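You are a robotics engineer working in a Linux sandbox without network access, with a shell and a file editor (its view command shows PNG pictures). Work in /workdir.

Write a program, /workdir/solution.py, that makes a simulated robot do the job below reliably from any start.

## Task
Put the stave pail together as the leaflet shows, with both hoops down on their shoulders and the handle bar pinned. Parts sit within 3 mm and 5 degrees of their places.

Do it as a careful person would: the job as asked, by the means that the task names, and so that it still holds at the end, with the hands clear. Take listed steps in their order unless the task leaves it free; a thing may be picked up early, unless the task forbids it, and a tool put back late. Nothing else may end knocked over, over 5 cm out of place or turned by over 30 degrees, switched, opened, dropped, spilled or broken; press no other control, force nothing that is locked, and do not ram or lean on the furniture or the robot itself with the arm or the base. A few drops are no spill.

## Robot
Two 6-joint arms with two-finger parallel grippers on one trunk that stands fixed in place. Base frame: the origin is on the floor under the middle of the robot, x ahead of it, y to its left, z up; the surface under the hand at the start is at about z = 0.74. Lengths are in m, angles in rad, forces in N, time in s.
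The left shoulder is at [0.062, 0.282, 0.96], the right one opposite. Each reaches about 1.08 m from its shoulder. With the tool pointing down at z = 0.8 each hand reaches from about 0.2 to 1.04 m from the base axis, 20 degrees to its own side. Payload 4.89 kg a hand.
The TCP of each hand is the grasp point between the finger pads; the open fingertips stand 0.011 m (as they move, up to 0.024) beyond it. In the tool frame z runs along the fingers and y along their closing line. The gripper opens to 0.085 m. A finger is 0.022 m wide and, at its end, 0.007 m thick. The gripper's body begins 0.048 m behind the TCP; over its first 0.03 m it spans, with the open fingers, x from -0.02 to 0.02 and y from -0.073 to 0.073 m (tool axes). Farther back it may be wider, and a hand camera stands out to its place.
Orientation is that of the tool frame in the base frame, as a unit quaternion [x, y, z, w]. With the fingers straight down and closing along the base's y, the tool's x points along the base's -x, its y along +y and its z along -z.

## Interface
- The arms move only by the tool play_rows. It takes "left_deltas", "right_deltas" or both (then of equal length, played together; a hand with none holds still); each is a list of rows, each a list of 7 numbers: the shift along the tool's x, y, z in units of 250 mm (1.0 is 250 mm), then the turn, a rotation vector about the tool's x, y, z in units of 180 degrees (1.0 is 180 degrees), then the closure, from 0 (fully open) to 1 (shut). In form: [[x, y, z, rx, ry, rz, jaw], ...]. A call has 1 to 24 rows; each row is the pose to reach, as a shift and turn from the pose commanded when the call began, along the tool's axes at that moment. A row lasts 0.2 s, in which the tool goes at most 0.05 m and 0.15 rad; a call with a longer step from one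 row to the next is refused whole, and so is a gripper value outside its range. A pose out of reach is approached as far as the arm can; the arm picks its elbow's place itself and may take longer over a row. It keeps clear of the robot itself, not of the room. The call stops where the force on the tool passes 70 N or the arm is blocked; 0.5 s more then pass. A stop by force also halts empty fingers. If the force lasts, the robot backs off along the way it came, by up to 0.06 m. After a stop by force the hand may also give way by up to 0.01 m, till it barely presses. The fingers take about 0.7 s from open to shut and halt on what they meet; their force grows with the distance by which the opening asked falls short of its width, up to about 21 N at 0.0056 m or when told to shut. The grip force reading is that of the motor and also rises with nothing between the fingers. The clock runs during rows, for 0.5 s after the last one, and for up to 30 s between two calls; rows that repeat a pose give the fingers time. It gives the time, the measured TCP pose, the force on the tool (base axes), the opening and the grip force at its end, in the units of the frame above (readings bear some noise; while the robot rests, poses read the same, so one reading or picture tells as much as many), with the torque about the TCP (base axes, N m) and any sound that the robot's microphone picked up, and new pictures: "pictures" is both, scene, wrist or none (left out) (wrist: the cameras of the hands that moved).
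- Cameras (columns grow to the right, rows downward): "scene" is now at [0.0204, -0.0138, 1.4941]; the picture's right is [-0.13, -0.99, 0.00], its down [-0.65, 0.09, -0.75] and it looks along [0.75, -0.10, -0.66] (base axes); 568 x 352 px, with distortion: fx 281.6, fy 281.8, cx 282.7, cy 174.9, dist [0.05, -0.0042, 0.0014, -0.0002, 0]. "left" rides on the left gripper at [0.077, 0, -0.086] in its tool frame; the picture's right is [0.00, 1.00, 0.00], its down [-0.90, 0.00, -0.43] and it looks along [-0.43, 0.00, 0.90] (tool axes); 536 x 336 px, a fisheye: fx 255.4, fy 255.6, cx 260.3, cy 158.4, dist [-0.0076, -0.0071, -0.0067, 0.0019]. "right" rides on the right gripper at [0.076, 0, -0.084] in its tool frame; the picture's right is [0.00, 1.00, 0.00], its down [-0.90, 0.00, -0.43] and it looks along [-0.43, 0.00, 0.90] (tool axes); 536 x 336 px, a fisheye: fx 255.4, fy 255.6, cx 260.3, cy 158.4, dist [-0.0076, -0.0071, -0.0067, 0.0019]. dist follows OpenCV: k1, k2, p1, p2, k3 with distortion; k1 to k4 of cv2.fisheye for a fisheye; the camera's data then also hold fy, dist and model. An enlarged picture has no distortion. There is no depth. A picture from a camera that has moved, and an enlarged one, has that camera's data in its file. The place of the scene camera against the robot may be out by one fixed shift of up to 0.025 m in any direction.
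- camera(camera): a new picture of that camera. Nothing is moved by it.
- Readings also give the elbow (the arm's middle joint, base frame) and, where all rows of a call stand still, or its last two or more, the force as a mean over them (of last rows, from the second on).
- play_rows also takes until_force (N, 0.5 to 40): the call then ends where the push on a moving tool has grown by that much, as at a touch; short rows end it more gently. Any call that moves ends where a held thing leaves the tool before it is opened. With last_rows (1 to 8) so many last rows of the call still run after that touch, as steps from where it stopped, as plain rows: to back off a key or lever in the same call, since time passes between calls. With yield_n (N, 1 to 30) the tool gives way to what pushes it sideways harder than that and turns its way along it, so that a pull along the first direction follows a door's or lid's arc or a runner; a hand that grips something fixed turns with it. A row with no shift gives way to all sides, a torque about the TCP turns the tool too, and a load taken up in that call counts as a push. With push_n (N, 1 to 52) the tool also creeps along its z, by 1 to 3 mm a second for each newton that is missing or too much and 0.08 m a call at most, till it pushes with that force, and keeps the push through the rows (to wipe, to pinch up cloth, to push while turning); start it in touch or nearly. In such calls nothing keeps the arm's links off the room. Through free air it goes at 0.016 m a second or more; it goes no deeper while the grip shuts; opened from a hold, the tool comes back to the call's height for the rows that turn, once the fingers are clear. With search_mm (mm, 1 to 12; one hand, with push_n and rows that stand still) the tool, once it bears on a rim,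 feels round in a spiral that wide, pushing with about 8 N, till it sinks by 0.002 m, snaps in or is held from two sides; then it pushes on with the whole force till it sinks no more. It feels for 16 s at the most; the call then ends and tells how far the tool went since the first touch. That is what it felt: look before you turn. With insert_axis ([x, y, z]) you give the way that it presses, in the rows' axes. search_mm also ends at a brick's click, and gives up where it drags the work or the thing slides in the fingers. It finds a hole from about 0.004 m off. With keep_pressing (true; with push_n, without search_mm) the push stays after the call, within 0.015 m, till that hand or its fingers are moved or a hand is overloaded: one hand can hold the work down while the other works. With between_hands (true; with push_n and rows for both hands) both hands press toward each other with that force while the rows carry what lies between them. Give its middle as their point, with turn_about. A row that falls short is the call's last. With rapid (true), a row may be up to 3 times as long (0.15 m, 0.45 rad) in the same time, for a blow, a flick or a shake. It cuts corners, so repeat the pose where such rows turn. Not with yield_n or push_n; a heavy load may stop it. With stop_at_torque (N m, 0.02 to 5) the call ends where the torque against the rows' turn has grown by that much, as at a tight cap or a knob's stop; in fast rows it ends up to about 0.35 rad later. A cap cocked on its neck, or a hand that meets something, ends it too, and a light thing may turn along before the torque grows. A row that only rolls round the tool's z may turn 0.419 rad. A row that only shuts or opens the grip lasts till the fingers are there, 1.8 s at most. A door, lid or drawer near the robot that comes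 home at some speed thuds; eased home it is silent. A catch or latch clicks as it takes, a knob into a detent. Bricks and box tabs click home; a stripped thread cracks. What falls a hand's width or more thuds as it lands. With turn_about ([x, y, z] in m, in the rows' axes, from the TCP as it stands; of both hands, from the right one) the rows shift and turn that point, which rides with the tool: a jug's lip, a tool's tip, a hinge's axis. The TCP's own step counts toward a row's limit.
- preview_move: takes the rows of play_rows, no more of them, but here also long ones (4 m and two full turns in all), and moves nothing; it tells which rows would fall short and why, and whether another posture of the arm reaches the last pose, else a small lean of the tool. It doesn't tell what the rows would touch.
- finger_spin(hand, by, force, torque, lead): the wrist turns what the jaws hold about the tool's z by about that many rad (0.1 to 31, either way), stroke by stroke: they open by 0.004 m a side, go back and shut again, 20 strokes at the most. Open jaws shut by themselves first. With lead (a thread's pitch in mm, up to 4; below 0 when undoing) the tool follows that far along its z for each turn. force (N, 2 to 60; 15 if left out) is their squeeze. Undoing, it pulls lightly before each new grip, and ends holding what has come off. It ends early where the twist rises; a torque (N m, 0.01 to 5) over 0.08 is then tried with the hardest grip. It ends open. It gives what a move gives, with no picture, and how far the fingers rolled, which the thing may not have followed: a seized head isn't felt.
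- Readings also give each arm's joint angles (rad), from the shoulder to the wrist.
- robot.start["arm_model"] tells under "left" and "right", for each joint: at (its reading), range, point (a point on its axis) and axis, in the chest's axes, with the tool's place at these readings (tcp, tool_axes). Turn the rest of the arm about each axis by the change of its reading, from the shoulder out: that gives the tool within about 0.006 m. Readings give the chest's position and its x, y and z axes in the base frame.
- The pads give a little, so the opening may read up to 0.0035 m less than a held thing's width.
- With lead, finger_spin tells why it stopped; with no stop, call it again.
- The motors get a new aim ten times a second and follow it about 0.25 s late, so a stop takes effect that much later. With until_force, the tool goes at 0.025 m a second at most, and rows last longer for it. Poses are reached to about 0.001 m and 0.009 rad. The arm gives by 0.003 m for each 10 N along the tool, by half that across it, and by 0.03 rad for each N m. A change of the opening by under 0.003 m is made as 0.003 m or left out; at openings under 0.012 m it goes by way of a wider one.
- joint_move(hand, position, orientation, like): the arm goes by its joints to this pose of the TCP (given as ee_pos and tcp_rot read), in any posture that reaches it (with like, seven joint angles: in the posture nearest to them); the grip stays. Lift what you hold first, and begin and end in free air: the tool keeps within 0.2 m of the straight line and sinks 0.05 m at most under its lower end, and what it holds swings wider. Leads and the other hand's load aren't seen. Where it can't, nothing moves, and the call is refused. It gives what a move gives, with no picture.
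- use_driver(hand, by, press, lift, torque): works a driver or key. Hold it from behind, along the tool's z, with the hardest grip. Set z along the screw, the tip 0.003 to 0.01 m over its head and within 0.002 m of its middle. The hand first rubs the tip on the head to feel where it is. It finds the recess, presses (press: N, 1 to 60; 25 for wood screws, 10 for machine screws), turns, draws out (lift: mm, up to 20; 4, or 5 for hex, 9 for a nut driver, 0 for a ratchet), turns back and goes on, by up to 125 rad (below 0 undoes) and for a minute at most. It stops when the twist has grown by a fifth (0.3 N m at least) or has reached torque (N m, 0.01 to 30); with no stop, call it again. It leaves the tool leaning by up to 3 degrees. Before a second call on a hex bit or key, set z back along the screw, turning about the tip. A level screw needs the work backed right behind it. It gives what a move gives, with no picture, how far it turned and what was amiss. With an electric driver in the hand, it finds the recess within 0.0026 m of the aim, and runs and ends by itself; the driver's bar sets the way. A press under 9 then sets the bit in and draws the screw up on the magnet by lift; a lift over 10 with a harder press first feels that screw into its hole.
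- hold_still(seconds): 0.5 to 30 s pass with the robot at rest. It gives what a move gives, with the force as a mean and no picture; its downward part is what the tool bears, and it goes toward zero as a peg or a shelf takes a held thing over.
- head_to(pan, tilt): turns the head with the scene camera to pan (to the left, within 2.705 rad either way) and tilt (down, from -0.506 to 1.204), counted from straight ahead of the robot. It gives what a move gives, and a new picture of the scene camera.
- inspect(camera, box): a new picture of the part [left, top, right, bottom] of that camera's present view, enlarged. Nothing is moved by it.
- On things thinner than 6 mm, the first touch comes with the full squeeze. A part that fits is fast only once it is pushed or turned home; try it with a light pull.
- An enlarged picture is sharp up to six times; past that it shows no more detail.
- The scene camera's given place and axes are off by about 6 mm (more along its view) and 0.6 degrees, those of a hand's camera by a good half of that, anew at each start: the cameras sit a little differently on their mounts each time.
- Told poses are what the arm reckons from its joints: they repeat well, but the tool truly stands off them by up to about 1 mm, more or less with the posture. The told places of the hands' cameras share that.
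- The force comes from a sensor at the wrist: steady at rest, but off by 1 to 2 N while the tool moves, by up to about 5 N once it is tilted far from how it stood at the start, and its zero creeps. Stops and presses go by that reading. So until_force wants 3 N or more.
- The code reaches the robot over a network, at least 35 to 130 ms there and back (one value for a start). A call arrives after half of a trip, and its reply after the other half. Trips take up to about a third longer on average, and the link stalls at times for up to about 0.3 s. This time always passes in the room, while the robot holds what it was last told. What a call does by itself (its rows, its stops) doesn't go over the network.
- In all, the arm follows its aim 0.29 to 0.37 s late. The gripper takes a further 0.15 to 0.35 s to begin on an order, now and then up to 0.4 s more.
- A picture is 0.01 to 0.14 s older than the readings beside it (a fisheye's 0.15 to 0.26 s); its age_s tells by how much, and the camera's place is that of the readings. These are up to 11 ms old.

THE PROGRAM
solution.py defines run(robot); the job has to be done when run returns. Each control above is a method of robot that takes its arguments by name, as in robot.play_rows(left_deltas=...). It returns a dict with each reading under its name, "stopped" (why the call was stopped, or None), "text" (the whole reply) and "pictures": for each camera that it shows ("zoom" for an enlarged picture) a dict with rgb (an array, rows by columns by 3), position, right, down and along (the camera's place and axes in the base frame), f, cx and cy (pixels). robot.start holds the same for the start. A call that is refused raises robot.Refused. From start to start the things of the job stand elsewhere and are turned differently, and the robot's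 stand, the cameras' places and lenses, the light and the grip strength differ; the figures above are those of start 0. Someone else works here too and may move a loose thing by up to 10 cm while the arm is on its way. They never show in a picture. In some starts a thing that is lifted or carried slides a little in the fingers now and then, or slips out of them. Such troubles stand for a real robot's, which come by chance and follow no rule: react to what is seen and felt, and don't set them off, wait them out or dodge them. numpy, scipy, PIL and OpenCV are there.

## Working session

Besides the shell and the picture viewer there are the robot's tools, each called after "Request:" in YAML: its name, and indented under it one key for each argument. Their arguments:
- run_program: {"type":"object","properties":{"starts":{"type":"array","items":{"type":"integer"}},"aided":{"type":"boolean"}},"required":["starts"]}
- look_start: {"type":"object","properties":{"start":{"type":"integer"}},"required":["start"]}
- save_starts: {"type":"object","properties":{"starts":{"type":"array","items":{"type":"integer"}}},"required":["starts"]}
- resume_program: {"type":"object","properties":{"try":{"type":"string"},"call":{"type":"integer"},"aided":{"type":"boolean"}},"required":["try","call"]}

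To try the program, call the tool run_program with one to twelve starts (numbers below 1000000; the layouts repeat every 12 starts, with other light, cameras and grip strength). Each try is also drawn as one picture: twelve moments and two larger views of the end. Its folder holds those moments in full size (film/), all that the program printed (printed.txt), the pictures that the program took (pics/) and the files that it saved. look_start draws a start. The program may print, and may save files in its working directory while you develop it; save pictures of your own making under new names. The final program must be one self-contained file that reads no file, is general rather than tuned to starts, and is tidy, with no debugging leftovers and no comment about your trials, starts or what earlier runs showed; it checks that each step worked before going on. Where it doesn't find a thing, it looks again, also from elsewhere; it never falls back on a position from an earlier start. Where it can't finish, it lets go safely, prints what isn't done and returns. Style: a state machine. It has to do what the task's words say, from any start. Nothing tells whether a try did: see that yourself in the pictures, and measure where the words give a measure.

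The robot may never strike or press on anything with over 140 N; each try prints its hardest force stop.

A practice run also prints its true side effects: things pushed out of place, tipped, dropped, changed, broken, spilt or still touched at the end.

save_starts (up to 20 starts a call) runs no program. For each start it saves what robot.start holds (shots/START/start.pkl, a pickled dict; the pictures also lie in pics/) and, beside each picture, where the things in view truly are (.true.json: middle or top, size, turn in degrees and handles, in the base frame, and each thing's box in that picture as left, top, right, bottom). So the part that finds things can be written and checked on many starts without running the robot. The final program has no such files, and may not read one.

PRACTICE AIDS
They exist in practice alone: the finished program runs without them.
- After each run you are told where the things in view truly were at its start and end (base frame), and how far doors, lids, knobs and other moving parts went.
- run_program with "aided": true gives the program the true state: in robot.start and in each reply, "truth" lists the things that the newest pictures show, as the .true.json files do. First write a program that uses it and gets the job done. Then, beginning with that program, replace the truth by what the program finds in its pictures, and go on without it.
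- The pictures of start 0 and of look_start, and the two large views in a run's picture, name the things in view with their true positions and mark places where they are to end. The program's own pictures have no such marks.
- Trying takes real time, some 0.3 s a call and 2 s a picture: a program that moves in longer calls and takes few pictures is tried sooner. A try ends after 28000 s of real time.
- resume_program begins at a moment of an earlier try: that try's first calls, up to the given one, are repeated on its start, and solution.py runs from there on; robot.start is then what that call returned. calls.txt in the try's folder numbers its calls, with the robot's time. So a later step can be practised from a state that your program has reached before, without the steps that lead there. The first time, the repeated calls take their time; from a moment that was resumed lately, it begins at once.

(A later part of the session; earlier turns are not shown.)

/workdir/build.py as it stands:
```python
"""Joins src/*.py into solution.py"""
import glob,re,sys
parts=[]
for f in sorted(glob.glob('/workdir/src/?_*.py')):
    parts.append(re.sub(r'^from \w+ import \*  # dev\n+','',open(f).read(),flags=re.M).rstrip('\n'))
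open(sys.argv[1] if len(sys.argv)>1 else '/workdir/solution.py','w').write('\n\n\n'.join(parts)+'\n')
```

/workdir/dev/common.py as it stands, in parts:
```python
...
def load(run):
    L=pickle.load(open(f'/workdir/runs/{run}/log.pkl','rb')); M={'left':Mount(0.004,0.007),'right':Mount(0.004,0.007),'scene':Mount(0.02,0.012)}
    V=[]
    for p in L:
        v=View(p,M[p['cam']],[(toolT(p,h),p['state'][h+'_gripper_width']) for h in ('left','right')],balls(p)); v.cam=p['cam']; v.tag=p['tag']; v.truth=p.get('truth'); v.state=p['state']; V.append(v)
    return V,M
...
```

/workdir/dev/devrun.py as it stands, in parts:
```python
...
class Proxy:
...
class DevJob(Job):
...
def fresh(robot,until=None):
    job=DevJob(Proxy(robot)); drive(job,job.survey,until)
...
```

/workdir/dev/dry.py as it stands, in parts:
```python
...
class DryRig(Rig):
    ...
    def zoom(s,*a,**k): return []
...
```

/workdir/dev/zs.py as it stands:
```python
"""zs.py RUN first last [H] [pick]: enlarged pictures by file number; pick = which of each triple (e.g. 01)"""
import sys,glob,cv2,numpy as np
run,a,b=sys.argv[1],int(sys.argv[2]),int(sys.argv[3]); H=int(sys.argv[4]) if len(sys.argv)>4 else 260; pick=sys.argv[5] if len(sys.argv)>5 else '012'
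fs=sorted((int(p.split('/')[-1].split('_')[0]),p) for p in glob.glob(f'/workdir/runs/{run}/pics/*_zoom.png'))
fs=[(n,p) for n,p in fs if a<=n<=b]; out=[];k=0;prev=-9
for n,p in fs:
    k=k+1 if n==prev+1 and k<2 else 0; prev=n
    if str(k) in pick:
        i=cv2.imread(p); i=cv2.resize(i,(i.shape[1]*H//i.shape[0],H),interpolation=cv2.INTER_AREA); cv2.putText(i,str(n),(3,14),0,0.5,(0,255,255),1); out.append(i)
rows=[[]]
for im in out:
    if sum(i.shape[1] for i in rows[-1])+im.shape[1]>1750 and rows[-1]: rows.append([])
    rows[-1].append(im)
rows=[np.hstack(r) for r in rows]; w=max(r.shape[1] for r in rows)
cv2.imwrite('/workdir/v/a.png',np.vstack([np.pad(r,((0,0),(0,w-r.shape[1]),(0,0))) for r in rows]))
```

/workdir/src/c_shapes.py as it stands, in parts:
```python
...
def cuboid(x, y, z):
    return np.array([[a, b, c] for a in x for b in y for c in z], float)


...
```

Request:
run_program:
  starts: [82,83,84,85,86,87]

```text
start 82: the program ran to its end; ended at 664 s after 505 calls; force stops 0; side effects: none; picture: runs/050_start82/film.png
truly, at the start (base frame, m): pail bottom middle [0.689, 0.017, 0.754], turned -92.0 degrees; short stave middle [0.515, -0.171, 0.8], turned 173.0 degrees; short stave middle [0.846, -0.074, 0.8], turned 134.0 degrees; short stave middle [0.626, -0.144, 0.8], turned -139.0 degrees; long stave middle [0.891, -0.195, 0.755], turned -139.0 degrees; short stave middle [0.878, -0.003, 0.8], turned -44.0 degrees; short stave middle [0.831, -0.351, 0.8], turned -1.0 degrees; short stave middle [0.908, 0.351, 0.8], turned 24.0 degrees; short stave middle [0.858, 0.421, 0.8], turned 76.0 degrees; short stave middle [0.883, 0.294, 0.8], turned -20.0 degrees; long stave middle [0.874, 0.073, 0.829], turned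 54.0 degrees; short stave middle [0.875, 0.186, 0.8], turned -102.0 degrees; short stave middle [0.813, 0.122, 0.8], turned 8.0 degrees; wide hoop middle [0.579, 0.304, 0.752], turned -4.0 degrees; narrow hoop middle [0.578, -0.296, 0.747], turned 176.0 degrees; handle bar middle [0.527, 0.04, 0.747], turned -112.0 degrees
truly, at the end (base frame, m): pail bottom middle [0.689, 0.017, 0.754], turned -92.0 degrees; short stave middle [0.727, 0.078, 0.814], turned 148.0 degrees; short stave middle [0.655, 0.08, 0.814], turned -151.0 degrees; short stave middle [0.752, 0.051, 0.814], turned 118.0 degrees; long stave middle [0.691, 0.089, 0.843], turned 179.0 degrees; short stave middle [0.628, 0.054, 0.814], turned -121.0 degrees; short stave middle [0.724, -0.046, 0.814], turned 29.0 degrees; short stave middle [0.751, -0.021, 0.814], turned 59.0 degrees; short stave middle [0.626, -0.017, 0.814], turned -61.0 degrees; short stave middle [0.652, -0.045, 0.814], turned -31.0 degrees; long stave middle [0.688, -0.055, 0.843], turned -1.0 degrees; short stave middle [0.618, 0.018, 0.814], turned -91.0 degrees; short stave middle [0.761, 0.015, 0.814], turned 89.0 degrees; wide hoop middle [0.688, 0.017, 0.808], turned -65.0 degrees; narrow hoop middle [0.689, 0.017, 0.85], turned -95.0 degrees; handle bar middle [0.689, 0.011, 0.91], turned -91.0 degrees
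The pail is together.

start 83: the program ran to its end; ended at 755 s after 533 calls; force stops 0; side effects: none; picture: runs/050_start83/film.png
truly, at the start (base frame, m): pail bottom middle [0.71, 0.07, 0.754], turned -90.0 degrees; short stave middle [0.901, -0.254, 0.8], turned -168.0 degrees; short stave middle [0.865, -0.047, 0.8], turned -125.0 degrees; short stave middle [0.734, -0.288, 0.8], turned 96.0 degrees; long stave middle [0.658, -0.31, 0.753], turned -180.0 degrees; short stave middle [0.569, 0.112, 0.8], turned 161.0 degrees; short stave middle [0.861, 0.135, 0.8], turned 148.0 degrees; short stave middle [0.767, 0.193, 0.8], turned -67.0 degrees; short stave middle [0.839, 0.07, 0.8], turned 163.0 degrees; short stave middle [0.81, 0.433, 0.8], turned -118.0 degrees; long stave middle [0.872, 0.378, 0.746], turned 5.0 degrees; short stave middle [0.559, 0.162, 0.8], turned 132.0 degrees; short stave middle [0.708, 0.44, 0.8], turned -137.0 degrees; wide hoop middle [0.548, 0.393, 0.752], turned -49.0 degrees; narrow hoop middle [0.592, -0.19, 0.747], turned -90.0 degrees; handle bar middle [0.474, -0.112, 0.747], turned 91.0 degrees
truly, at the end (base frame, m): pail bottom middle [0.71, 0.07, 0.754], turned -90.0 degrees; short stave middle [0.672, 0.131, 0.814], turned -150.0 degrees; short stave middle [0.647, 0.105, 0.814], turned -119.0 degrees; short stave middle [0.648, 0.034, 0.814], turned -60.0 degrees; long stave middle [0.709, 0.142, 0.843], turned 180.0 degrees; short stave middle [0.745, 0.133, 0.814], turned 150.0 degrees; short stave middle [0.772, 0.107, 0.814], turned 121.0 degrees; short stave middle [0.675, 0.008, 0.814], turned -30.0 degrees; short stave middle [0.746, 0.008, 0.814], turned 30.0 degrees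; short stave middle [0.638, 0.069, 0.814], turned -89.0 degrees; long stave middle [0.71, -0.002, 0.843], turned -1.0 degrees; short stave middle [0.772, 0.034, 0.814], turned 59.0 degrees; short stave middle [0.782, 0.07, 0.814], turned 90.0 degrees; wide hoop middle [0.71, 0.071, 0.808], turned -110.0 degrees; narrow hoop middle [0.71, 0.07, 0.85], turned -43.0 degrees; handle bar middle [0.71, 0.065, 0.909], turned -89.0 degrees
The pail is together.

start 84: the program ran to its end; ended at 1263 s after 789 calls; force stops 0; side effects: none; picture: runs/050_start84/film.png
truly, at the start (base frame, m): pail bottom middle [0.66, 0.02, 0.754], turned -90.0 degrees; short stave middle [0.796, -0.153, 0.753], turned 1.0 degrees; short stave middle [0.624, -0.158, 0.8], turned -65.0 degrees; short stave middle [0.722, -0.298, 0.809], turned -59.0 degrees; long stave middle [0.845, -0.19, 0.746], turned -171.0 degrees; short stave middle [0.884, -0.072, 0.79], turned -71.0 degrees; short stave middle [0.808, -0.384, 0.8], turned 139.0 degrees; short stave middle [0.818, 0.128, 0.8], turned -122.0 degrees; short stave middle [0.823, 0.213, 0.8], turned 32.0 degrees; short stave middle [0.471, 0.234, 0.8], turned 58.0 degrees; long stave middle [0.793, 0.071, 0.829], turned 26.0 degrees; short stave middle [0.541, -0.077, 0.8], turned -48.0 degrees; short stave middle [0.75, 0.393, 0.8], turned -50.0 degrees; wide hoop middle [0.553, 0.364, 0.752], turned 100.0 degrees; narrow hoop middle [0.545, -0.332, 0.747], turned 112.0 degrees; handle bar middle [0.535, 0.163, 0.747], turned 5.0 degrees
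truly, at the end (base frame, m): pail bottom middle [0.66, 0.02, 0.754], turned -90.0 degrees; short stave middle [0.598, -0.016, 0.814], turned -61.0 degrees; short stave middle [0.624, -0.042, 0.814], turned -31.0 degrees; short stave middle [0.695, -0.044, 0.814], turned 28.0 degrees; long stave middle [0.66, 0.092, 0.843], turned 180.0 degrees; short stave middle [0.589, 0.02, 0.814], turned -90.0 degrees; short stave middle [0.732, 0.019, 0.814], turned 89.0 degrees; short stave middle [0.696, 0.082, 0.814], turned 150.0 degrees; short stave middle [0.624, 0.082, 0.814], turned -149.0 degrees; short stave middle [0.722, 0.056, 0.814], turned 120.0 degrees; long stave middle [0.659, -0.052, 0.843], turned -2.0 degrees; short stave middle [0.723, -0.017, 0.814], turned 60.0 degrees; short stave middle [0.598, 0.056, 0.814], turned -120.0 degrees; wide hoop middle [0.661, 0.02, 0.808], turned 40.0 degrees; narrow hoop middle [0.661, 0.02, 0.849], turned 172.0 degrees; handle bar middle [0.66, 0.014, 0.909], turned -90.0 degrees
drag: the fingers do not come down on the handle bar
pick: stopped in row 4 (right hand): the held thing left the tool; the commanded pose is now the measured one
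Once more: the short stave has shifted in the hand
Once more: the pin has shifted in the hand
The pail is together.

start 85: the program ran to its end; ended at 946 s after 627 calls; force stops 0; side effects: none; picture: runs/050_start85/film.png
truly, at the start (base frame, m): pail bottom middle [0.835, 0.038, 0.754], turned -87.0 degrees; short stave middle [0.98, -0.344, 0.8], turned 7.0 degrees; short stave middle [0.786, -0.147, 0.8], turned 152.0 degrees; short stave middle [0.705, 0.041, 0.8], turned -84.0 degrees; long stave middle [0.719, -0.133, 0.829], turned 22.0 degrees; short stave middle [0.588, 0.105, 0.8], turned -80.0 degrees; short stave middle [1.043, -0.244, 0.8], turned 80.0 degrees; short stave middle [0.957, 0.424, 0.8], turned -86.0 degrees; short stave middle [0.699, 0.123, 0.8], turned -156.0 degrees; short stave middle [0.886, 0.413, 0.8], turned -33.0 degrees; long stave middle [0.764, 0.195, 0.761], turned 116.0 degrees; short stave middle [0.968, -0.105, 0.8], turned -128.0 degrees; short stave middle [0.696, -0.055, 0.8], turned 150.0 degrees; wide hoop middle [0.656, 0.303, 0.752], turned 79.0 degrees; narrow hoop middle [0.673, -0.284, 0.747], turned 178.0 degrees; handle bar middle [0.639, 0.071, 0.747], turned -91.0 degrees
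truly, at the end (base frame, m): pail bottom middle [0.775, 0.031, 0.754], turned -79.0 degrees; short stave middle [0.843, 0.009, 0.814], turned 72.0 degrees; short stave middle [0.727, 0.085, 0.814], turned -139.0 degrees; short stave middle [0.845, 0.046, 0.814], turned 102.0 degrees; long stave middle [0.788, -0.039, 0.843], turned 11.0 degrees; short stave middle [0.829, 0.079, 0.814], turned 132.0 degrees; short stave middle [0.72, -0.015, 0.814], turned -50.0 degrees; short stave middle [0.707, 0.055, 0.814], turned -109.0 degrees; short stave middle [0.823, -0.021, 0.814], turned 41.0 degrees; short stave middle [0.751, -0.036, 0.814], turned -20.0 degrees; long stave middle [0.76, 0.103, 0.843], turned -169.0 degrees; short stave middle [0.704, 0.018, 0.814], turned -79.0 degrees; short stave middle [0.799, 0.099, 0.814], turned 162.0 degrees; wide hoop middle [0.774, 0.032, 0.808], turned 15.0 degrees; narrow hoop middle [0.775, 0.032, 0.85], turned 161.0 degrees; handle bar middle [0.775, 0.026, 0.909], turned -78.0 degrees
Once more: the handle bar sticks
The pail is together.

start 86: the program ran to its end; ended at 994 s after 691 calls; force stops 0; side effects: none; picture: runs/050_start86/film.png
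truly, at the start (base frame, m): pail bottom middle [0.681, 0.1, 0.754], turned 79.0 degrees; short stave middle [0.88, -0.048, 0.8], turned 72.0 degrees; short stave middle [0.668, -0.039, 0.8], turned 42.0 degrees; short stave middle [0.781, -0.312, 0.8], turned -37.0 degrees; long stave middle [0.77, -0.092, 0.838], turned -171.0 degrees; short stave middle [0.618, -0.125, 0.8], turned 30.0 degrees; short stave middle [0.591, -0.051, 0.8], turned 25.0 degrees; short stave middle [0.834, 0.007, 0.8], turned 7.0 degrees; short stave middle [0.845, 0.095, 0.8], turned -36.0 degrees; short stave middle [0.882, 0.305, 0.8], turned 38.0 degrees; long stave middle [0.891, 0.396, 0.746], turned -23.0 degrees; short stave middle [0.873, 0.458, 0.8], turned -50.0 degrees; short stave middle [0.82, 0.294, 0.809], turned -85.0 degrees; wide hoop middle [0.58, 0.383, 0.752], turned -59.0 degrees; narrow hoop middle [0.588, -0.267, 0.747], turned 167.0 degrees; handle bar middle [0.531, 0.149, 0.747], turned -89.0 degrees
truly, at the end (base frame, m): pail bottom middle [0.681, 0.1, 0.754], turned 79.0 degrees; short stave middle [0.611, 0.114, 0.814], turned -101.0 degrees; short stave middle [0.614, 0.077, 0.814], turned -71.0 degrees; short stave middle [0.628, 0.147, 0.814], turned -131.0 degrees; long stave middle [0.695, 0.17, 0.843], turned 169.0 degrees; short stave middle [0.752, 0.086, 0.814], turned 79.0 degrees; short stave middle [0.706, 0.031, 0.814], turned 20.0 degrees; short stave middle [0.736, 0.052, 0.814], turned 50.0 degrees; short stave middle [0.749, 0.124, 0.814], turned 109.0 degrees; short stave middle [0.634, 0.046, 0.814], turned -42.0 degrees; long stave middle [0.669, 0.028, 0.843], turned -10.0 degrees; short stave middle [0.658, 0.167, 0.814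], turned -161.0 degrees; short stave middle [0.729, 0.154, 0.814], turned 140.0 degrees; wide hoop middle [0.683, 0.099, 0.808], turned -113.0 degrees; narrow hoop middle [0.683, 0.099, 0.85], turned -160.0 degrees; handle bar middle [0.681, 0.093, 0.909], turned -100.0 degrees
Once more: the short stave has shifted in the hand
carry: stopped in row 14 (right hand): the held thing left the tool; the commanded pose is now the measured one
Once more: the wide hoop has shifted in the hand
carry: stopped in row 5 (right hand): the held thing left the tool; the commanded pose is now the measured one
The pail is together.

start 87: the program ran to its end; ended at 1028 s after 707 calls; force stops 0; side effects: none; picture: runs/050_start87/film.png
truly, at the start (base frame, m): pail bottom middle [0.76, 0.07, 0.754], turned -90.0 degrees; short stave middle [0.918, -0.286, 0.8], turned -170.0 degrees; short stave middle [0.94, 0.016, 0.8], turned 110.0 degrees; short stave middle [0.685, -0.059, 0.8], turned 45.0 degrees; long stave middle [0.963, -0.162, 0.746], turned -153.0 degrees; short stave middle [0.763, -0.06, 0.8], turned -18.0 degrees; short stave middle [0.718, 0.222, 0.8], turned 169.0 degrees; short stave middle [0.855, 0.201, 0.8], turned -127.0 degrees; short stave middle [0.651, 0.28, 0.8], turned 66.0 degrees; short stave middle [0.804, 0.503, 0.747], turned 178.0 degrees; long stave middle [0.795, 0.121, 0.776], turned 86.0 degrees; short stave middle [0.571, 0.025, 0.8], turned 158.0 degrees; short stave middle [0.92, 0.17, 0.8], turned -84.0 degrees; wide hoop middle [0.644, 0.425, 0.752], turned -92.0 degrees; narrow hoop middle [0.655, -0.21, 0.747], turned -99.0 degrees; handle bar middle [0.638, 0.133, 0.747], turned 87.0 degrees
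truly, at the end (base frame, m): pail bottom middle [0.76, 0.07, 0.754], turned -90.0 degrees; short stave middle [0.723, 0.131, 0.814], turned -149.0 degrees; short stave middle [0.697, 0.105, 0.814], turned -119.0 degrees; short stave middle [0.798, 0.008, 0.814], turned 31.0 degrees; long stave middle [0.759, 0.142, 0.843], turned -179.0 degrees; short stave middle [0.821, 0.107, 0.814], turned 121.0 degrees; short stave middle [0.823, 0.035, 0.814], turned 61.0 degrees; short stave middle [0.832, 0.072, 0.814], turned 91.0 degrees; short stave middle [0.725, 0.007, 0.814], turned -29.0 degrees; short stave middle [0.688, 0.069, 0.814], turned -89.0 degrees; long stave middle [0.762, -0.002, 0.843], turned 1.0 degrees; short stave middle [0.795, 0.133, 0.814], turned 151.0 degrees; short stave middle [0.698, 0.033, 0.814], turned -60.0 degrees; wide hoop middle [0.761, 0.069, 0.808], turned -151.0 degrees; narrow hoop middle [0.76, 0.07, 0.849], turned -113.0 degrees; handle bar middle [0.761, 0.064, 0.909], turned -89.0 degrees
Once more: the stave is not down in the groove
Once more: the stave is not down in the groove
Once more: the stave is not down in the groove
Once more: the stave is not down in the groove
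Once more: the stave is not down in the groove
set_stave: the stave is not down in the groove
Not done. Not fitted: none. Askew: pin.
```

```bash
cd /workdir; cmp solution.py dev/built_050.py && echo same; python dev/ends.py 050; cat dev/ends.py; ls runs/050_start87/pics | tail -12
```

```text
same
"""ends.py RUN: the last three enlarged pictures of each try, one row a try"""
import sys,glob,cv2,numpy as np
rows=[]
for d in sorted(glob.glob(f'/workdir/runs/{sys.argv[1]}_*')):
    f=sorted(glob.glob(d+'/pics/*_zoom.png'),key=lambda p:int(p.split('/')[-1].split('_')[0]))[-3:]
    ims=[cv2.imread(p) for p in f]; ims=[cv2.resize(i,(i.shape[1]*330//i.shape[0],330),interpolation=cv2.INTER_AREA) for i in ims]
    r=np.hstack(ims); cv2.putText(r,d.split('/')[-1],(3,14),0,0.5,(0,255,255),1); rows.append(r)
w=max(r.shape[1] for r in rows)
cv2.imwrite('/workdir/v/a.png',np.vstack([np.pad(r,((0,0),(0,w-r.shape[1]),(0,0))) for r in rows]))
748_zoom.json
748_zoom.png
749_zoom.json
749_zoom.png
750_zoom.json
750_zoom.png
753_zoom.json
753_zoom.png
754_zoom.json
754_zoom.png
755_zoom.json
755_zoom.png
```

View /workdir/v/a.png

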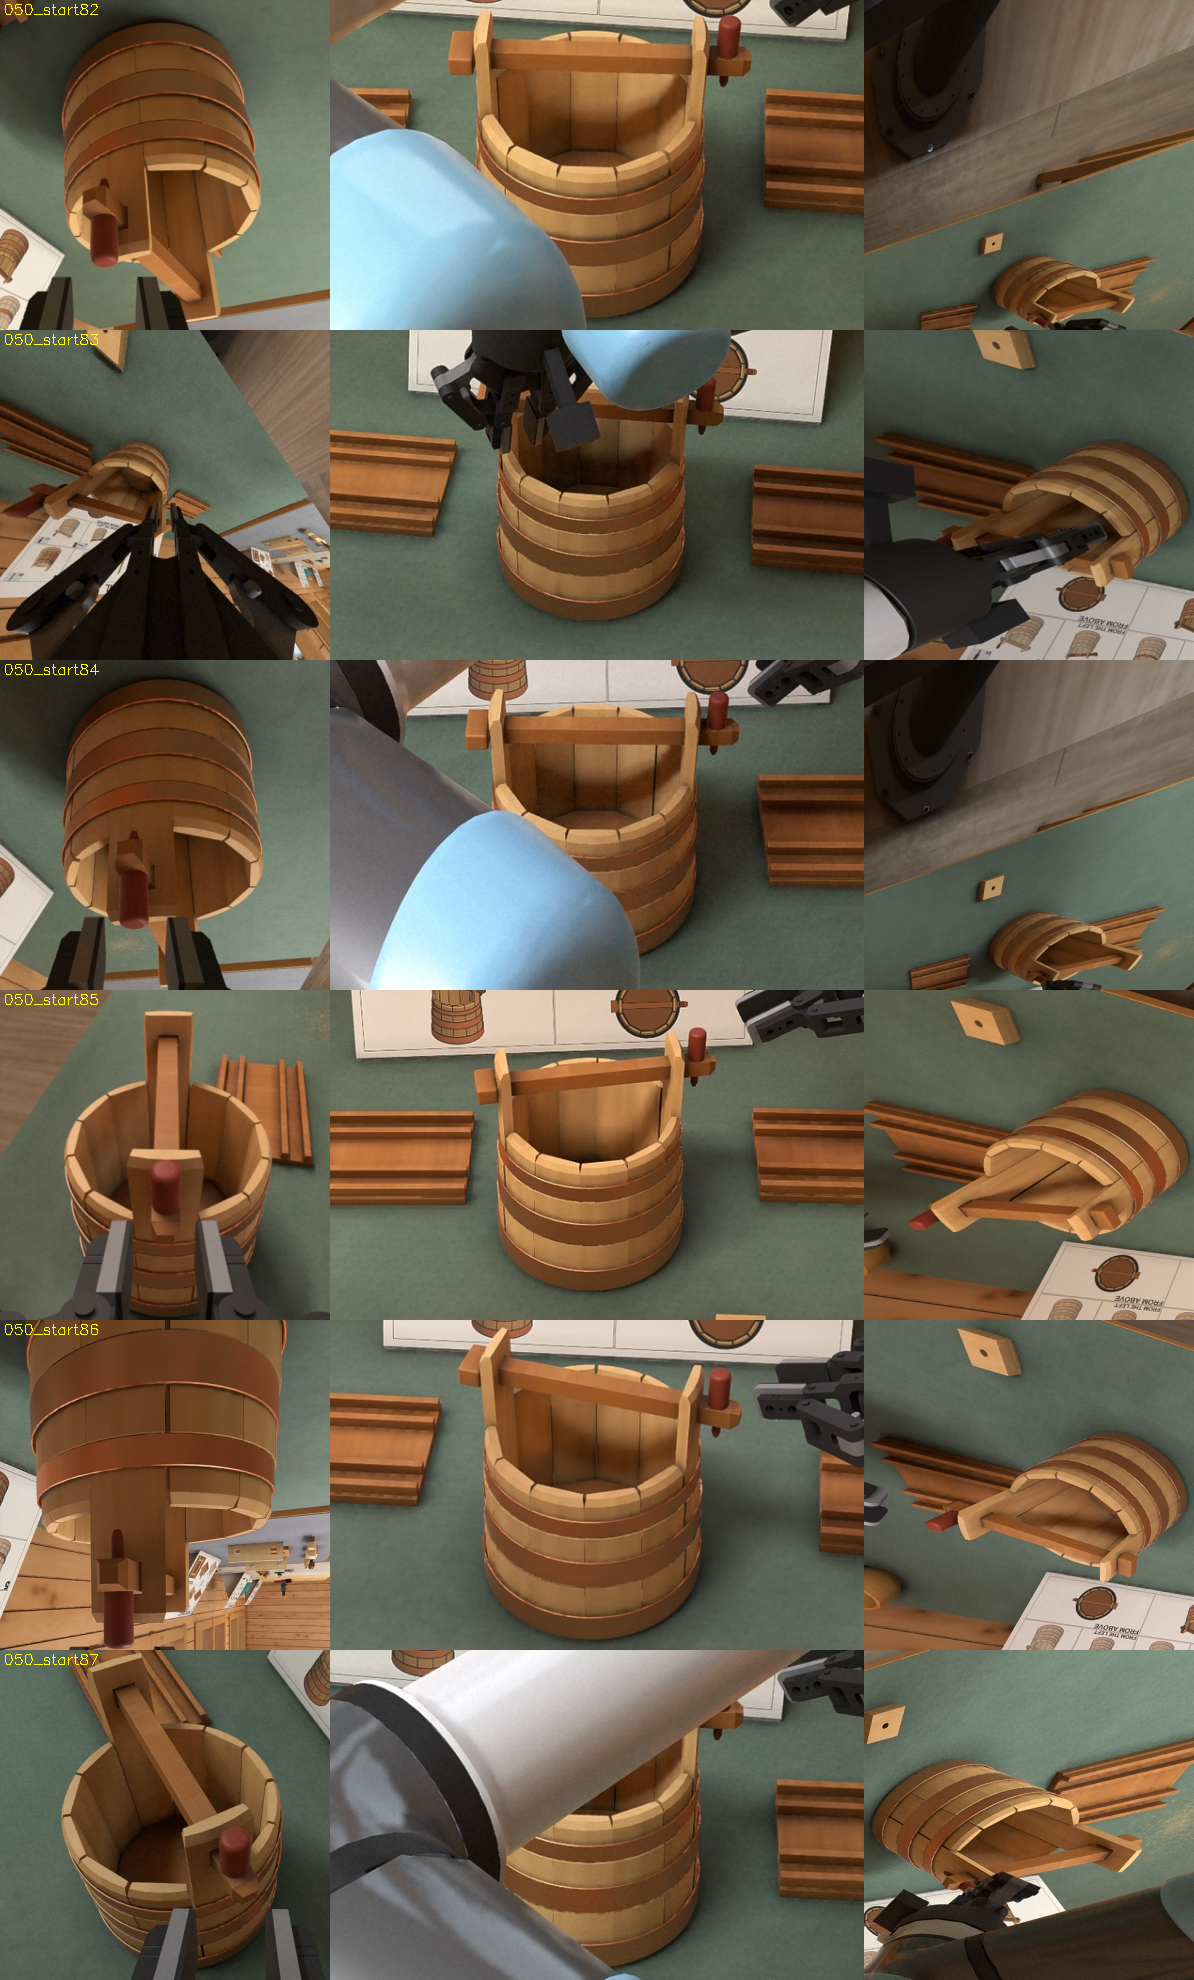

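```bash
cd /workdir && ls runs/050_start87/film; tail -22 runs/050_start87/calls.txt; python dev/zs.py 050_start87 735 755 330 012
```

```text
00_0s.png
01_27s.png
02_64s.png
03_123s.png
04_179s.png
05_255s.png
06_359s.png
07_499s.png
08_654s.png
09_769s.png
10_901s.png
11_1028s.png
686 1005.1 s play_rows
687 1007.8 s play_rows
688 1007.9 s inspect
689 1007.9 s inspect
690 1008.0 s inspect
691 1009.8 s play_rows
692 1011.1 s play_rows
693 1011.1 s inspect
694 1011.2 s inspect
695 1011.2 s inspect
696 1012.8 s play_rows
697 1015.9 s play_rows
698 1015.9 s inspect
699 1016.0 s inspect
700 1016.1 s inspect
701 1018.2 s play_rows
702 1019.7 s play_rows
703 1019.8 s inspect
704 1019.9 s inspect
705 1019.9 s inspect
706 1022.5 s play_rows
707 1027.7 s play_rows
```

View /workdir/v/a.png

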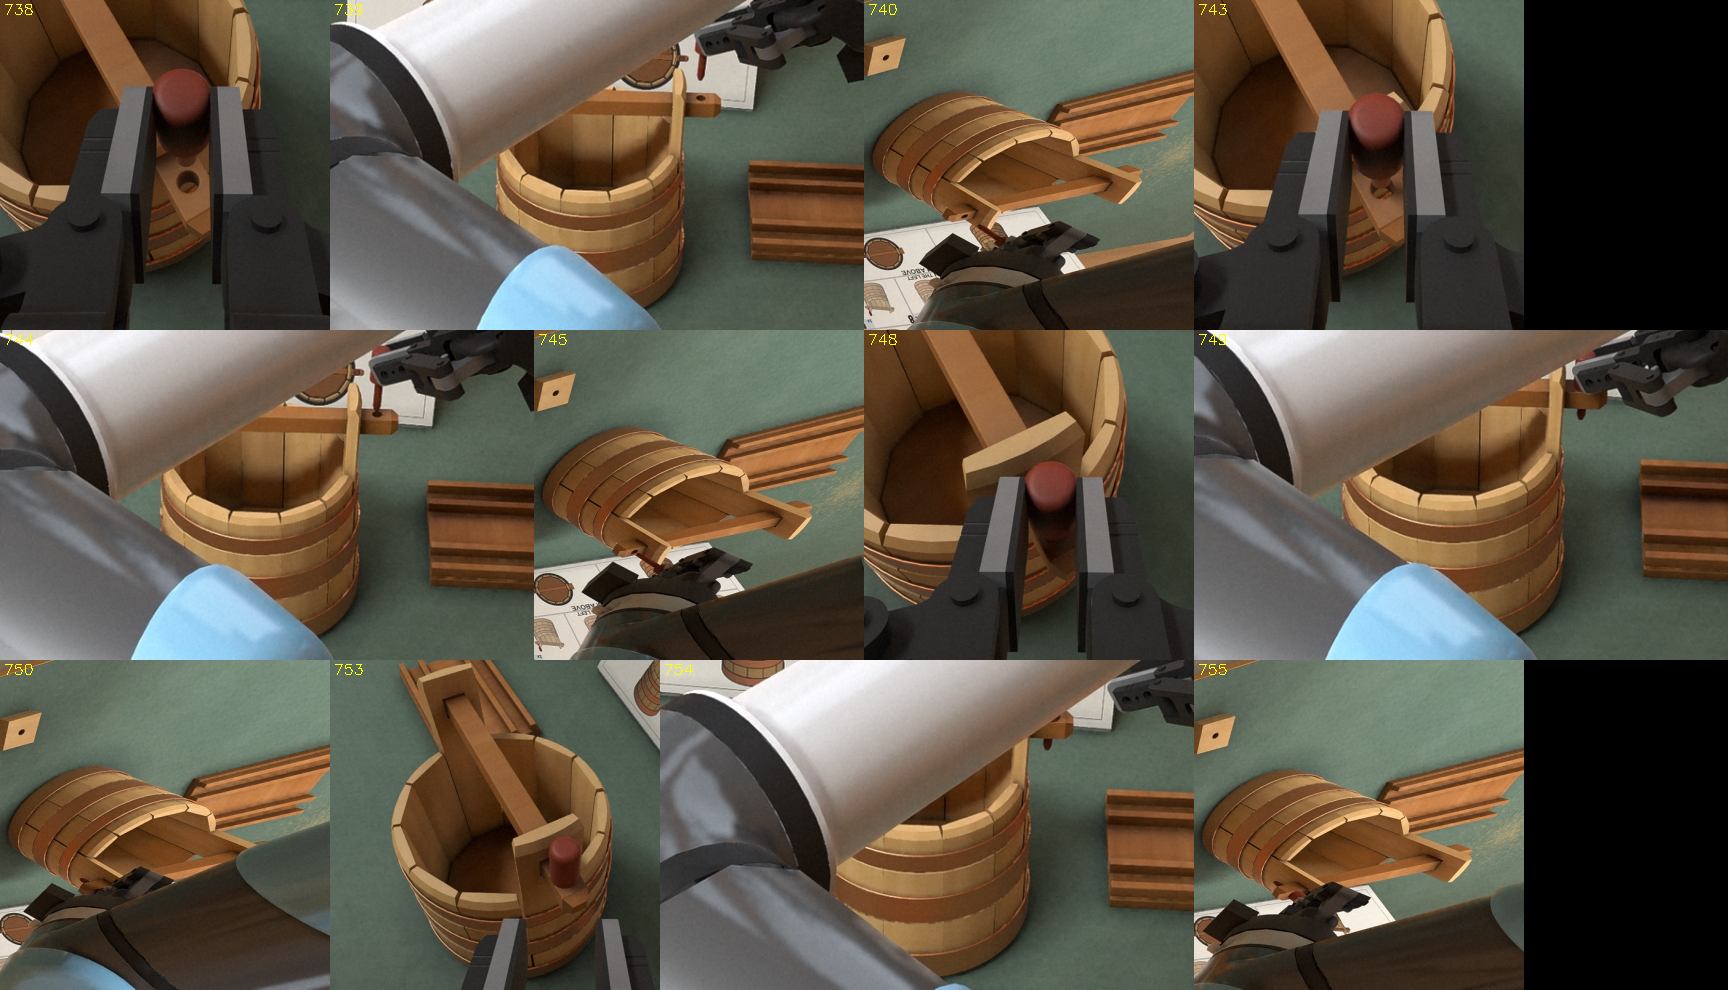

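```bash
cd /workdir && python - <<'E'
L=[l.split() for l in open('runs/050_start87/calls.txt') if l[0].isdigit()]
s='';out=[]
for l in L:
    c={'play_rows':'p','inspect':'i','camera':'c','head_to':'h'}.get(l[3],'?')
    if int(l[0])%60==1: out.append(s); s=f'{l[0]:>4} {l[1]:>7} '
    s+=c
out.append(s); print('\n'.join(out))
E
ls runs/050_start87/pics | grep -v json | awk -F_ '{printf "%s%s ", $1, substr($2,1,1)}' | fold -w 200 | head -20
```

```text
   1     1.1 hcppcpcpcpcpcpcpcpcpcpcppcpcppcpcpcpcpcpcpcppcpphciiippiiipp
  61   113.7 ppiiipppppppiipppiiippppiiippppppiiipppiiippppiiippppppiiipp
 121   198.2 iippppiippiiippppppiipiiippppiiippiiippppiiippiiippppppiiipi
 181   283.6 iippppiiippiiippppiiippiiippppiiipppiiippppiiippiiippppiiipp
 241   376.0 ppiiippppiiippppiiippppiiipppiiipppppppppppcpcpcpcpcpcpcpcpc
 301   459.1 pcppcpcppcpcpcpcpcpcpcpcppcpphciiippiippppiippiiippppiiippii
 361   576.7 ippppiiippiiippppiiipppiiippppiiippiiippppiiippiippppiippiii
 421   653.9 ppppiiippiiippppiiipiiippppiiippiiippppiiipiiippppiiippiiipp
 481   733.7 ppiiippiiippppiiippiiippppiiippiiippppiiippiiippppiipppiiipp
 541   812.0 ppppiippiiippppiiippiiippppiiipiiippiiipppiiippiiippppppiiip
 601   894.2 piiippppiiipiiippiiipppiiipppiiippppiiippiiippiiipppppiiippp
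 661   971.3 piiipppppiiipppiiippppiiippiiippiiippiiippiiipp
000l 000r 000s 001s 002s 005l 008l 010l 012l 015l 017l 019l 022l 024l 027l 031l 034l 038r 040r 042r 045r 047r 050r 052r 056r 060s 061s 062z 063z 064z 068z 069z 070z 076z 077z 078z 088z 089z 094z 095z 
096z 102z 103z 104z 112z 113z 114z 119z 120z 121z 126z 127z 128z 137z 138z 139z 142z 143z 149z 150z 154z 155z 156z 164z 165z 167z 168z 169z 175z 176z 177z 180z 181z 182z 188z 189z 190z 193z 194z 195z 
203z 204z 205z 207z 208z 209z 215z 216z 217z 220z 221z 222z 228z 229z 230z 233z 234z 235z 241z 242z 243z 248z 249z 250z 255z 256z 257z 261z 262z 263z 268z 269z 270z 275z 276z 277z 283z 284z 285z 290z 
291z 292z 298z 299z 300z 304z 305z 306z 319l 321l 323l 325l 328l 330l 332l 334l 336l 338l 341l 344l 347r 349r 351r 353r 355r 357r 359r 361r 365r 368s 369s 370z 371z 372z 375z 376z 381z 382z 385z 386z 
387z 393z 394z 395z 398z 399z 400z 405z 406z 407z 411z 412z 413z 418z 419z 420z 424z 425z 426z 431z 432z 433z 437z 438z 439z 444z 445z 446z 449z 450z 455z 456z 459z 460z 461z 467z 468z 469z 472z 473z 
474z 479z 480z 481z 483z 484z 485z 491z 492z 493z 496z 497z 498z 503z 504z 505z 507z 508z 509z 514z 515z 516z 520z 521z 522z 527z 528z 529z 532z 533z 534z 539z 540z 541z 544z 545z 546z 551z 552z 553z 
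557z 558z 559z 564z 565z 566z 569z 570z 571z 576z 577z 581z 582z 583z 591z 592z 595z 596z 597z 602z 603z 604z 607z 608z 609z 614z 615z 616z 619z 620z 621z 624z 625z 626z 630z 631z 632z 635z 636z 637z 
644z 645z 646z 649z 650z 651z 657z 658z 659z 661z 662z 663z 666z 667z 668z 672z 673z 674z 678z 679z 680z 685z 686z 687z 690z 691z 692z 696z 697z 698z 704z 705z 706z 711z 712z 713z 719z 720z 721z 725z 
726z 727z 732z 733z 734z 738z 739z 740z 743z 744z 745z 748z 749z 750z 753z 754z 755z 
```

```bash
cd /workdir && python dev/zs.py 050_start87 241 306 300 01
```

```text
(no output)
```

View /workdir/v/a.png

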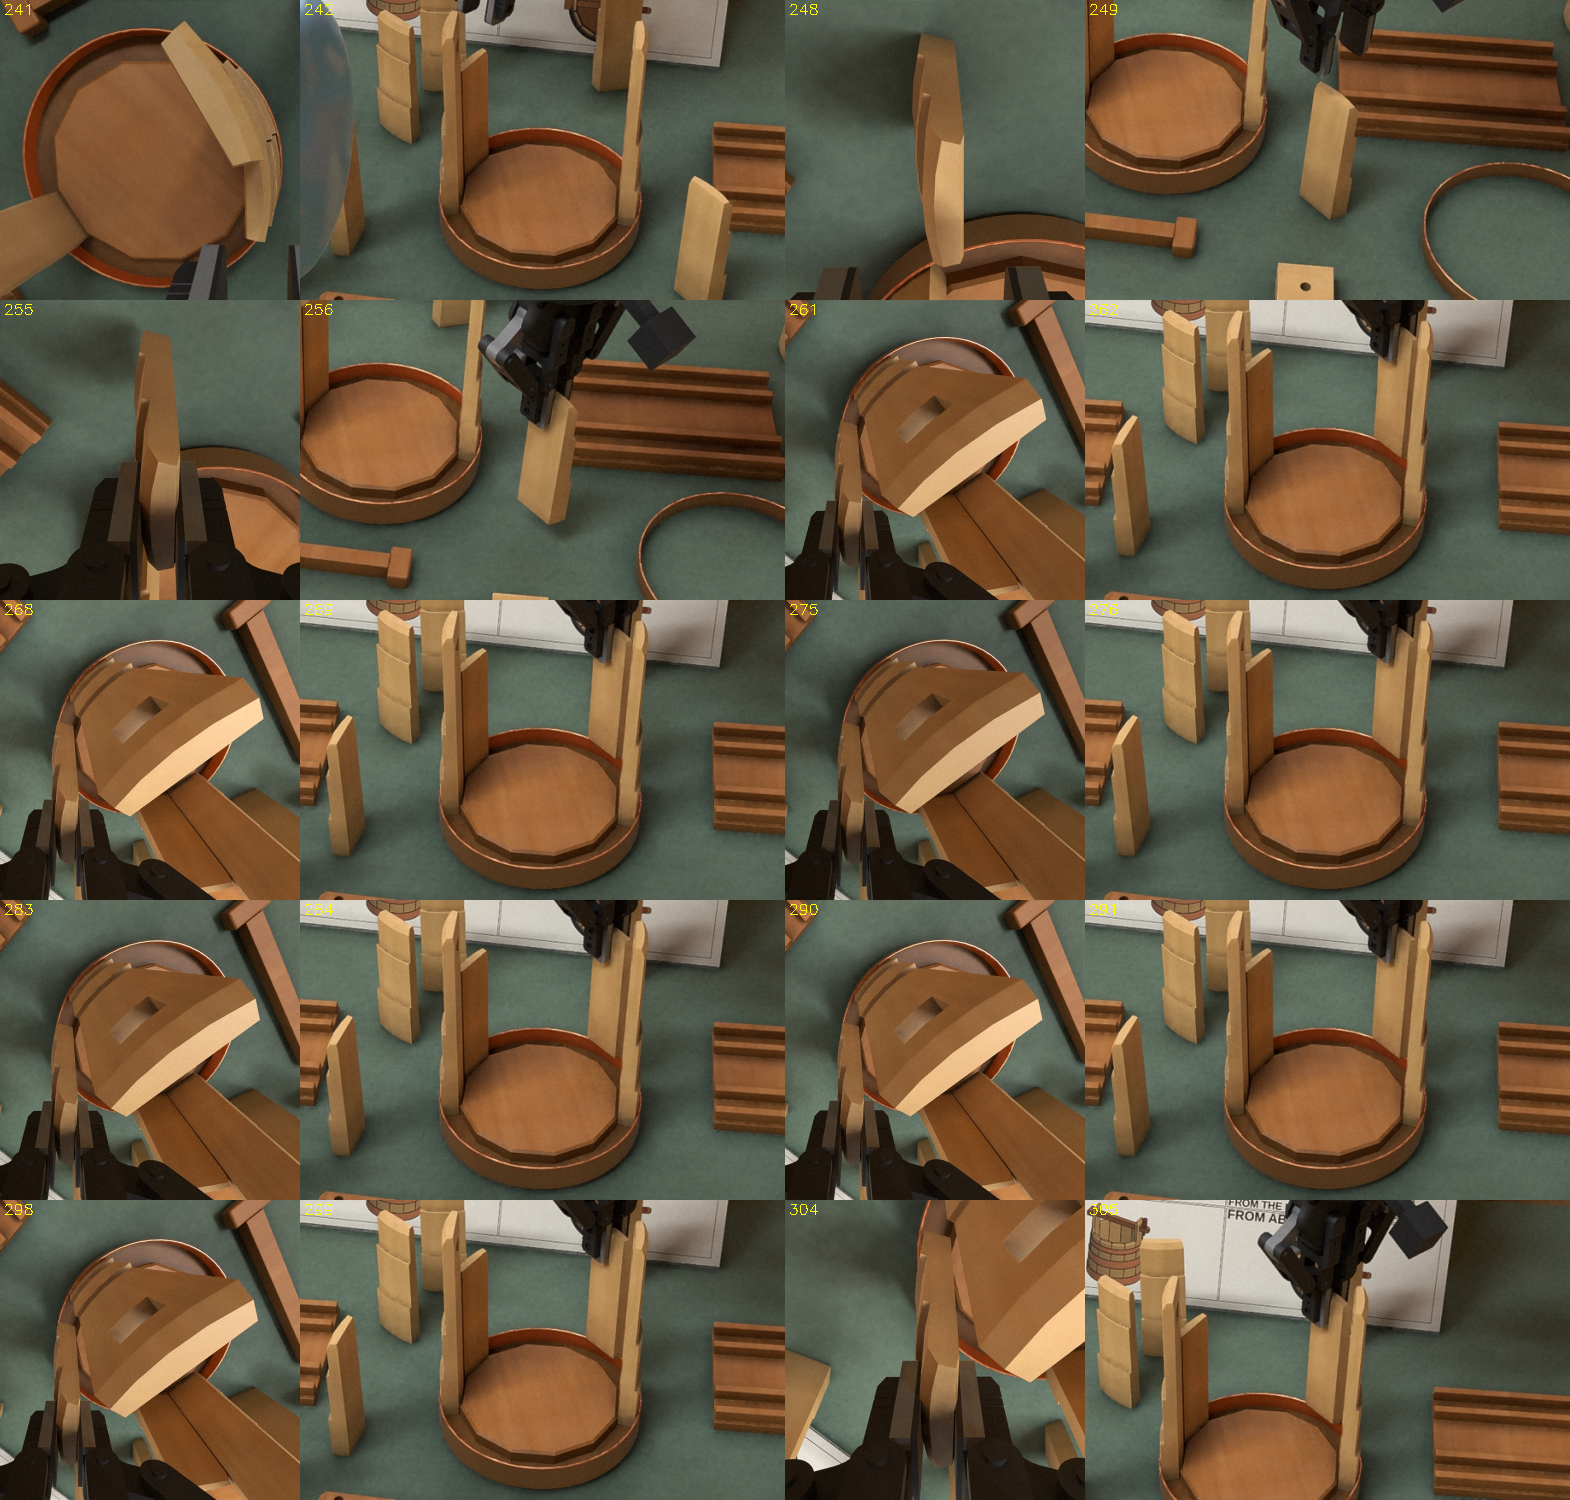

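```bash
cd /workdir && cat > solution.py <<'E'
import sys
sys.path.insert(0,'/workdir/dev')
from devrun import *
def run(robot):
    st=robot.start
    print(st.get('stopped'),{k:st[k] for k in st if k.startswith('right') and 'joint' not in k})
    p=Proxy(robot); s=dict(p.hold_still(seconds=0.5)); s['pictures']={c:p.camera(camera=c)['pictures'][c] for c in('left','right','scene')}
    s['arm_model']=st.get('arm_model') or pickle.load(open('/workdir/shots/3/start.pkl','rb'))['arm_model']
    p.start=s; job=DevJob(p); rig=job.rig; arm=rig.arms[1]
    pts=np.array([0.78,0.02,0.74])+cuboid((-0.08,0.08),(-0.1,0.08),(0,0.28))
    v=rig.zoom('scene',pts)+rig.zoom('left',pts)+rig.zoom('right',pts)+rig.zoom('scene',arm.T[:3,3]+cuboid((-0.03,0.03),(-0.08,0.03),(-0.02,0.12)))
    print([(t['name'],t['centre'],t['tilt']) for t in p.truth if np.linalg.norm(np.array(t['centre'][:2])-[0.76,0.07])<0.1])
    pickle.dump((v,arm.T,arm.width,p.truth),open('stuck.pkl','wb'))
E
```

```text
(no output)
```

Request:
resume_program:
  try: "050_start87"
  call: 233
  aided: true

```text
start 87: the program ran to its end; ended at 365 s after 8 calls; force stops 0; side effects: pail stave is still touched; picture: runs/051_start87/film.png
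truly, at the start (base frame, m): pail bottom middle [0.76, 0.07, 0.754], turned -90.0 degrees; short stave middle [0.918, -0.286, 0.8], turned -170.0 degrees; short stave middle [0.94, 0.016, 0.8], turned 110.0 degrees; short stave middle [0.685, -0.059, 0.8], turned 45.0 degrees; long stave middle [0.963, -0.162, 0.746], turned -153.0 degrees; short stave middle [0.763, -0.06, 0.8], turned -18.0 degrees; short stave middle [0.718, 0.222, 0.8], turned 169.0 degrees; short stave middle [0.855, 0.201, 0.8], turned -127.0 degrees; short stave middle [0.651, 0.28, 0.8], turned 66.0 degrees; short stave middle [0.804, 0.503, 0.747], turned 178.0 degrees; long stave middle [0.795, 0.121, 0.776], turned 86.0 degrees; short stave middle [0.571, 0.025, 0.8], turned 158.0 degrees; short stave middle [0.92, 0.17, 0.8], turned -84.0 degrees; wide hoop middle [0.644, 0.425, 0.752], turned -92.0 degrees; narrow hoop middle [0.655, -0.21, 0.747], turned -99.0 degrees; handle bar middle [0.638, 0.133, 0.747], turned 87.0 degrees
truly, at the end (base frame, m): pail bottom middle [0.76, 0.07, 0.754], turned -90.0 degrees; short stave middle [0.918, -0.286, 0.8], turned -170.0 degrees; short stave middle [0.94, 0.016, 0.8], turned 110.0 degrees; short stave middle [0.8, 0.006, 0.828], turned 30.0 degrees; long stave middle [0.759, 0.143, 0.843], turned -179.0 degrees; short stave middle [0.638, 0.415, 0.8], turned -5.0 degrees; short stave middle [0.718, 0.222, 0.8], turned 169.0 degrees; short stave middle [0.855, 0.201, 0.8], turned -127.0 degrees; short stave middle [0.651, 0.28, 0.8], turned 66.0 degrees; short stave middle [0.804, 0.503, 0.747], turned 178.0 degrees; long stave middle [0.762, -0.002, 0.843], turned 0.0 degrees; short stave middle [0.795, 0.133, 0.814], turned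 151.0 degrees; short stave middle [0.92, 0.17, 0.8], turned -84.0 degrees; wide hoop middle [0.644, 0.425, 0.752], turned -92.0 degrees; narrow hoop middle [0.655, -0.21, 0.747], turned -99.0 degrees; handle bar middle [0.638, 0.133, 0.747], turned 87.0 degrees
stopped in row 12 (right hand): the force on the tool changed by as much as was asked; the commanded pose now lies on the row's line, as far along as the tool got {'right_ee_pos': [0.8054, 0.0128, 0.8854], 'right_tcp_rot': [-0.271, 0.963, 0.003, 0.001], 'right_force': [-0.9, 0.1, 0.1], 'right_torque': [0.01, -0.09, 0.01], 'right_gripper_width': 0.0104, 'right_gripper_force': 20.6, 'right_elbow': [0.396, -0.2831, 1.182]}
[('pail bottom', [0.76, 0.07, 0.754], 0), ('short stave', [0.8, 0.006, 0.828], 0), ('long stave', [0.759, 0.143, 0.843], 0), ('long stave', [0.762, -0.002, 0.843], 0), ('short stave', [0.795, 0.133, 0.814], 0)]
```

```bash
cd /workdir && python build.py; python dev/zs.py 051_start87 0 9999 560 012; grep -n "def gripper_corners" -B22 -A22 src/c_shapes.py
```

```text
270-def fingertip(width):
271-    """How far the fingertips stand beyond the TCP at this opening."""
272-    return math.sqrt((57.5 * MM) ** 2 - (min(width, OPEN) / 2 - 5.5 * MM) ** 2) - 33 * MM
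273-
274-
275-def gripper_boxes(width):
276-    """Rows of (x0, x1, y0, y1, z0, z1) in the tool frame, for y >= 0; the pad comes first."""
277-    h, tip = width / 2 / MM, fingertip(width) / MM
278-    return MM * np.array([
279-        (-11, 11, h, h + 7, tip - 38, tip),
280-        (-7.5, 7.5, h + 6, h + 13.5, tip - 40, tip - 5),
281-        (-13.5, 13.5, h + 1, h + 18, tip - 50, tip - 38),
282-        (-14, 14, h + 1, h + 31, tip - 60, tip - 44),
283-        (-19.5, 19.5, h / 2, h + 14, -90, tip - 56),
284-        (-14, 14, h, min(h + 41, 75), tip - 76, tip - 58),
285-        (-14, 14, 0, 62 + 0.3 * h, -100, tip - 74),
286-        (-19.5, 19.5, 0, 42, -100, -48),
287-        (-40, 40, 0, 42, -205, -88),
288-        (-57, -35, 0, 17, -127, -78),
289-        (35, 103, 0, 17, -130, -78)])
290-
291-
292:def gripper_corners(width, grow=0.0):
293-    """The corners of the gripper's boxes, both halves."""
294-    boxes = gripper_boxes(width) + grow * np.array([-1, 1] * 3)
295-    half = np.stack([boxes[:, [x, y, z]] for x in (0, 1) for y in (2, 3) for z in (4, 5)], 1)
296-    return np.vstack([half, half * [1, -1, 1]])
297-
298-
299-@functools.lru_cache(maxsize=None)
300-def gripper_skin(millimetres):
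301-    hulls = [ConvexHull(corners) for corners in gripper_corners(millimetres * MM)]
302-    return thinned(np.vstack([hull_skin(hull, 7 * MM) for hull in hulls]), 4 * MM)
303-
304-
305-def gripper_gaps(local, width):
306-    """Distances from points in the tool frame to the gripper, negative inside it."""
307-    boxes = gripper_boxes(width)
308-    p = np.stack([local[..., 0], np.abs(local[..., 1]), local[..., 2]], -1)[..., None, :]
309-    d = np.maximum(boxes[:, 0::2] - p, p - boxes[:, 1::2])
310-    return (np.sqrt((np.maximum(d, 0) ** 2).sum(-1)) + np.minimum(d.max(-1), 0)).min(-1)
311-
312-
313-TRUNK, TRUNK_RADIUS = np.outer(np.arange(0.6, 1.6, 0.12), EZ), 0.15
314-BALL_RADII = np.array([0.065] * 6 + [0.068] * 2 + [0.048] * 7 + [0.058] * 5)
```

```bash
cd /workdir && grep -c "not down in the groove" runs/0[3-5]*/printed.txt | grep -v ":0"; cat > solution.py <<'E'
import sys
sys.path.insert(0,'/workdir/dev')
from devrun import *
def run(robot): fresh(robot,lambda j,s: (j.pail and len(j.pail.parts)>=5) or j.retries>=2)
E
```

```text
runs/030_start24/printed.txt:22
runs/030_start25/printed.txt:7
runs/030_start28/printed.txt:3
runs/030_start30/printed.txt:7
runs/032_start43/printed.txt:1
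runs/037_start62/printed.txt:1
runs/038_start73/printed.txt:2
runs/043_start78/printed.txt:1
runs/050_start87/printed.txt:6
```

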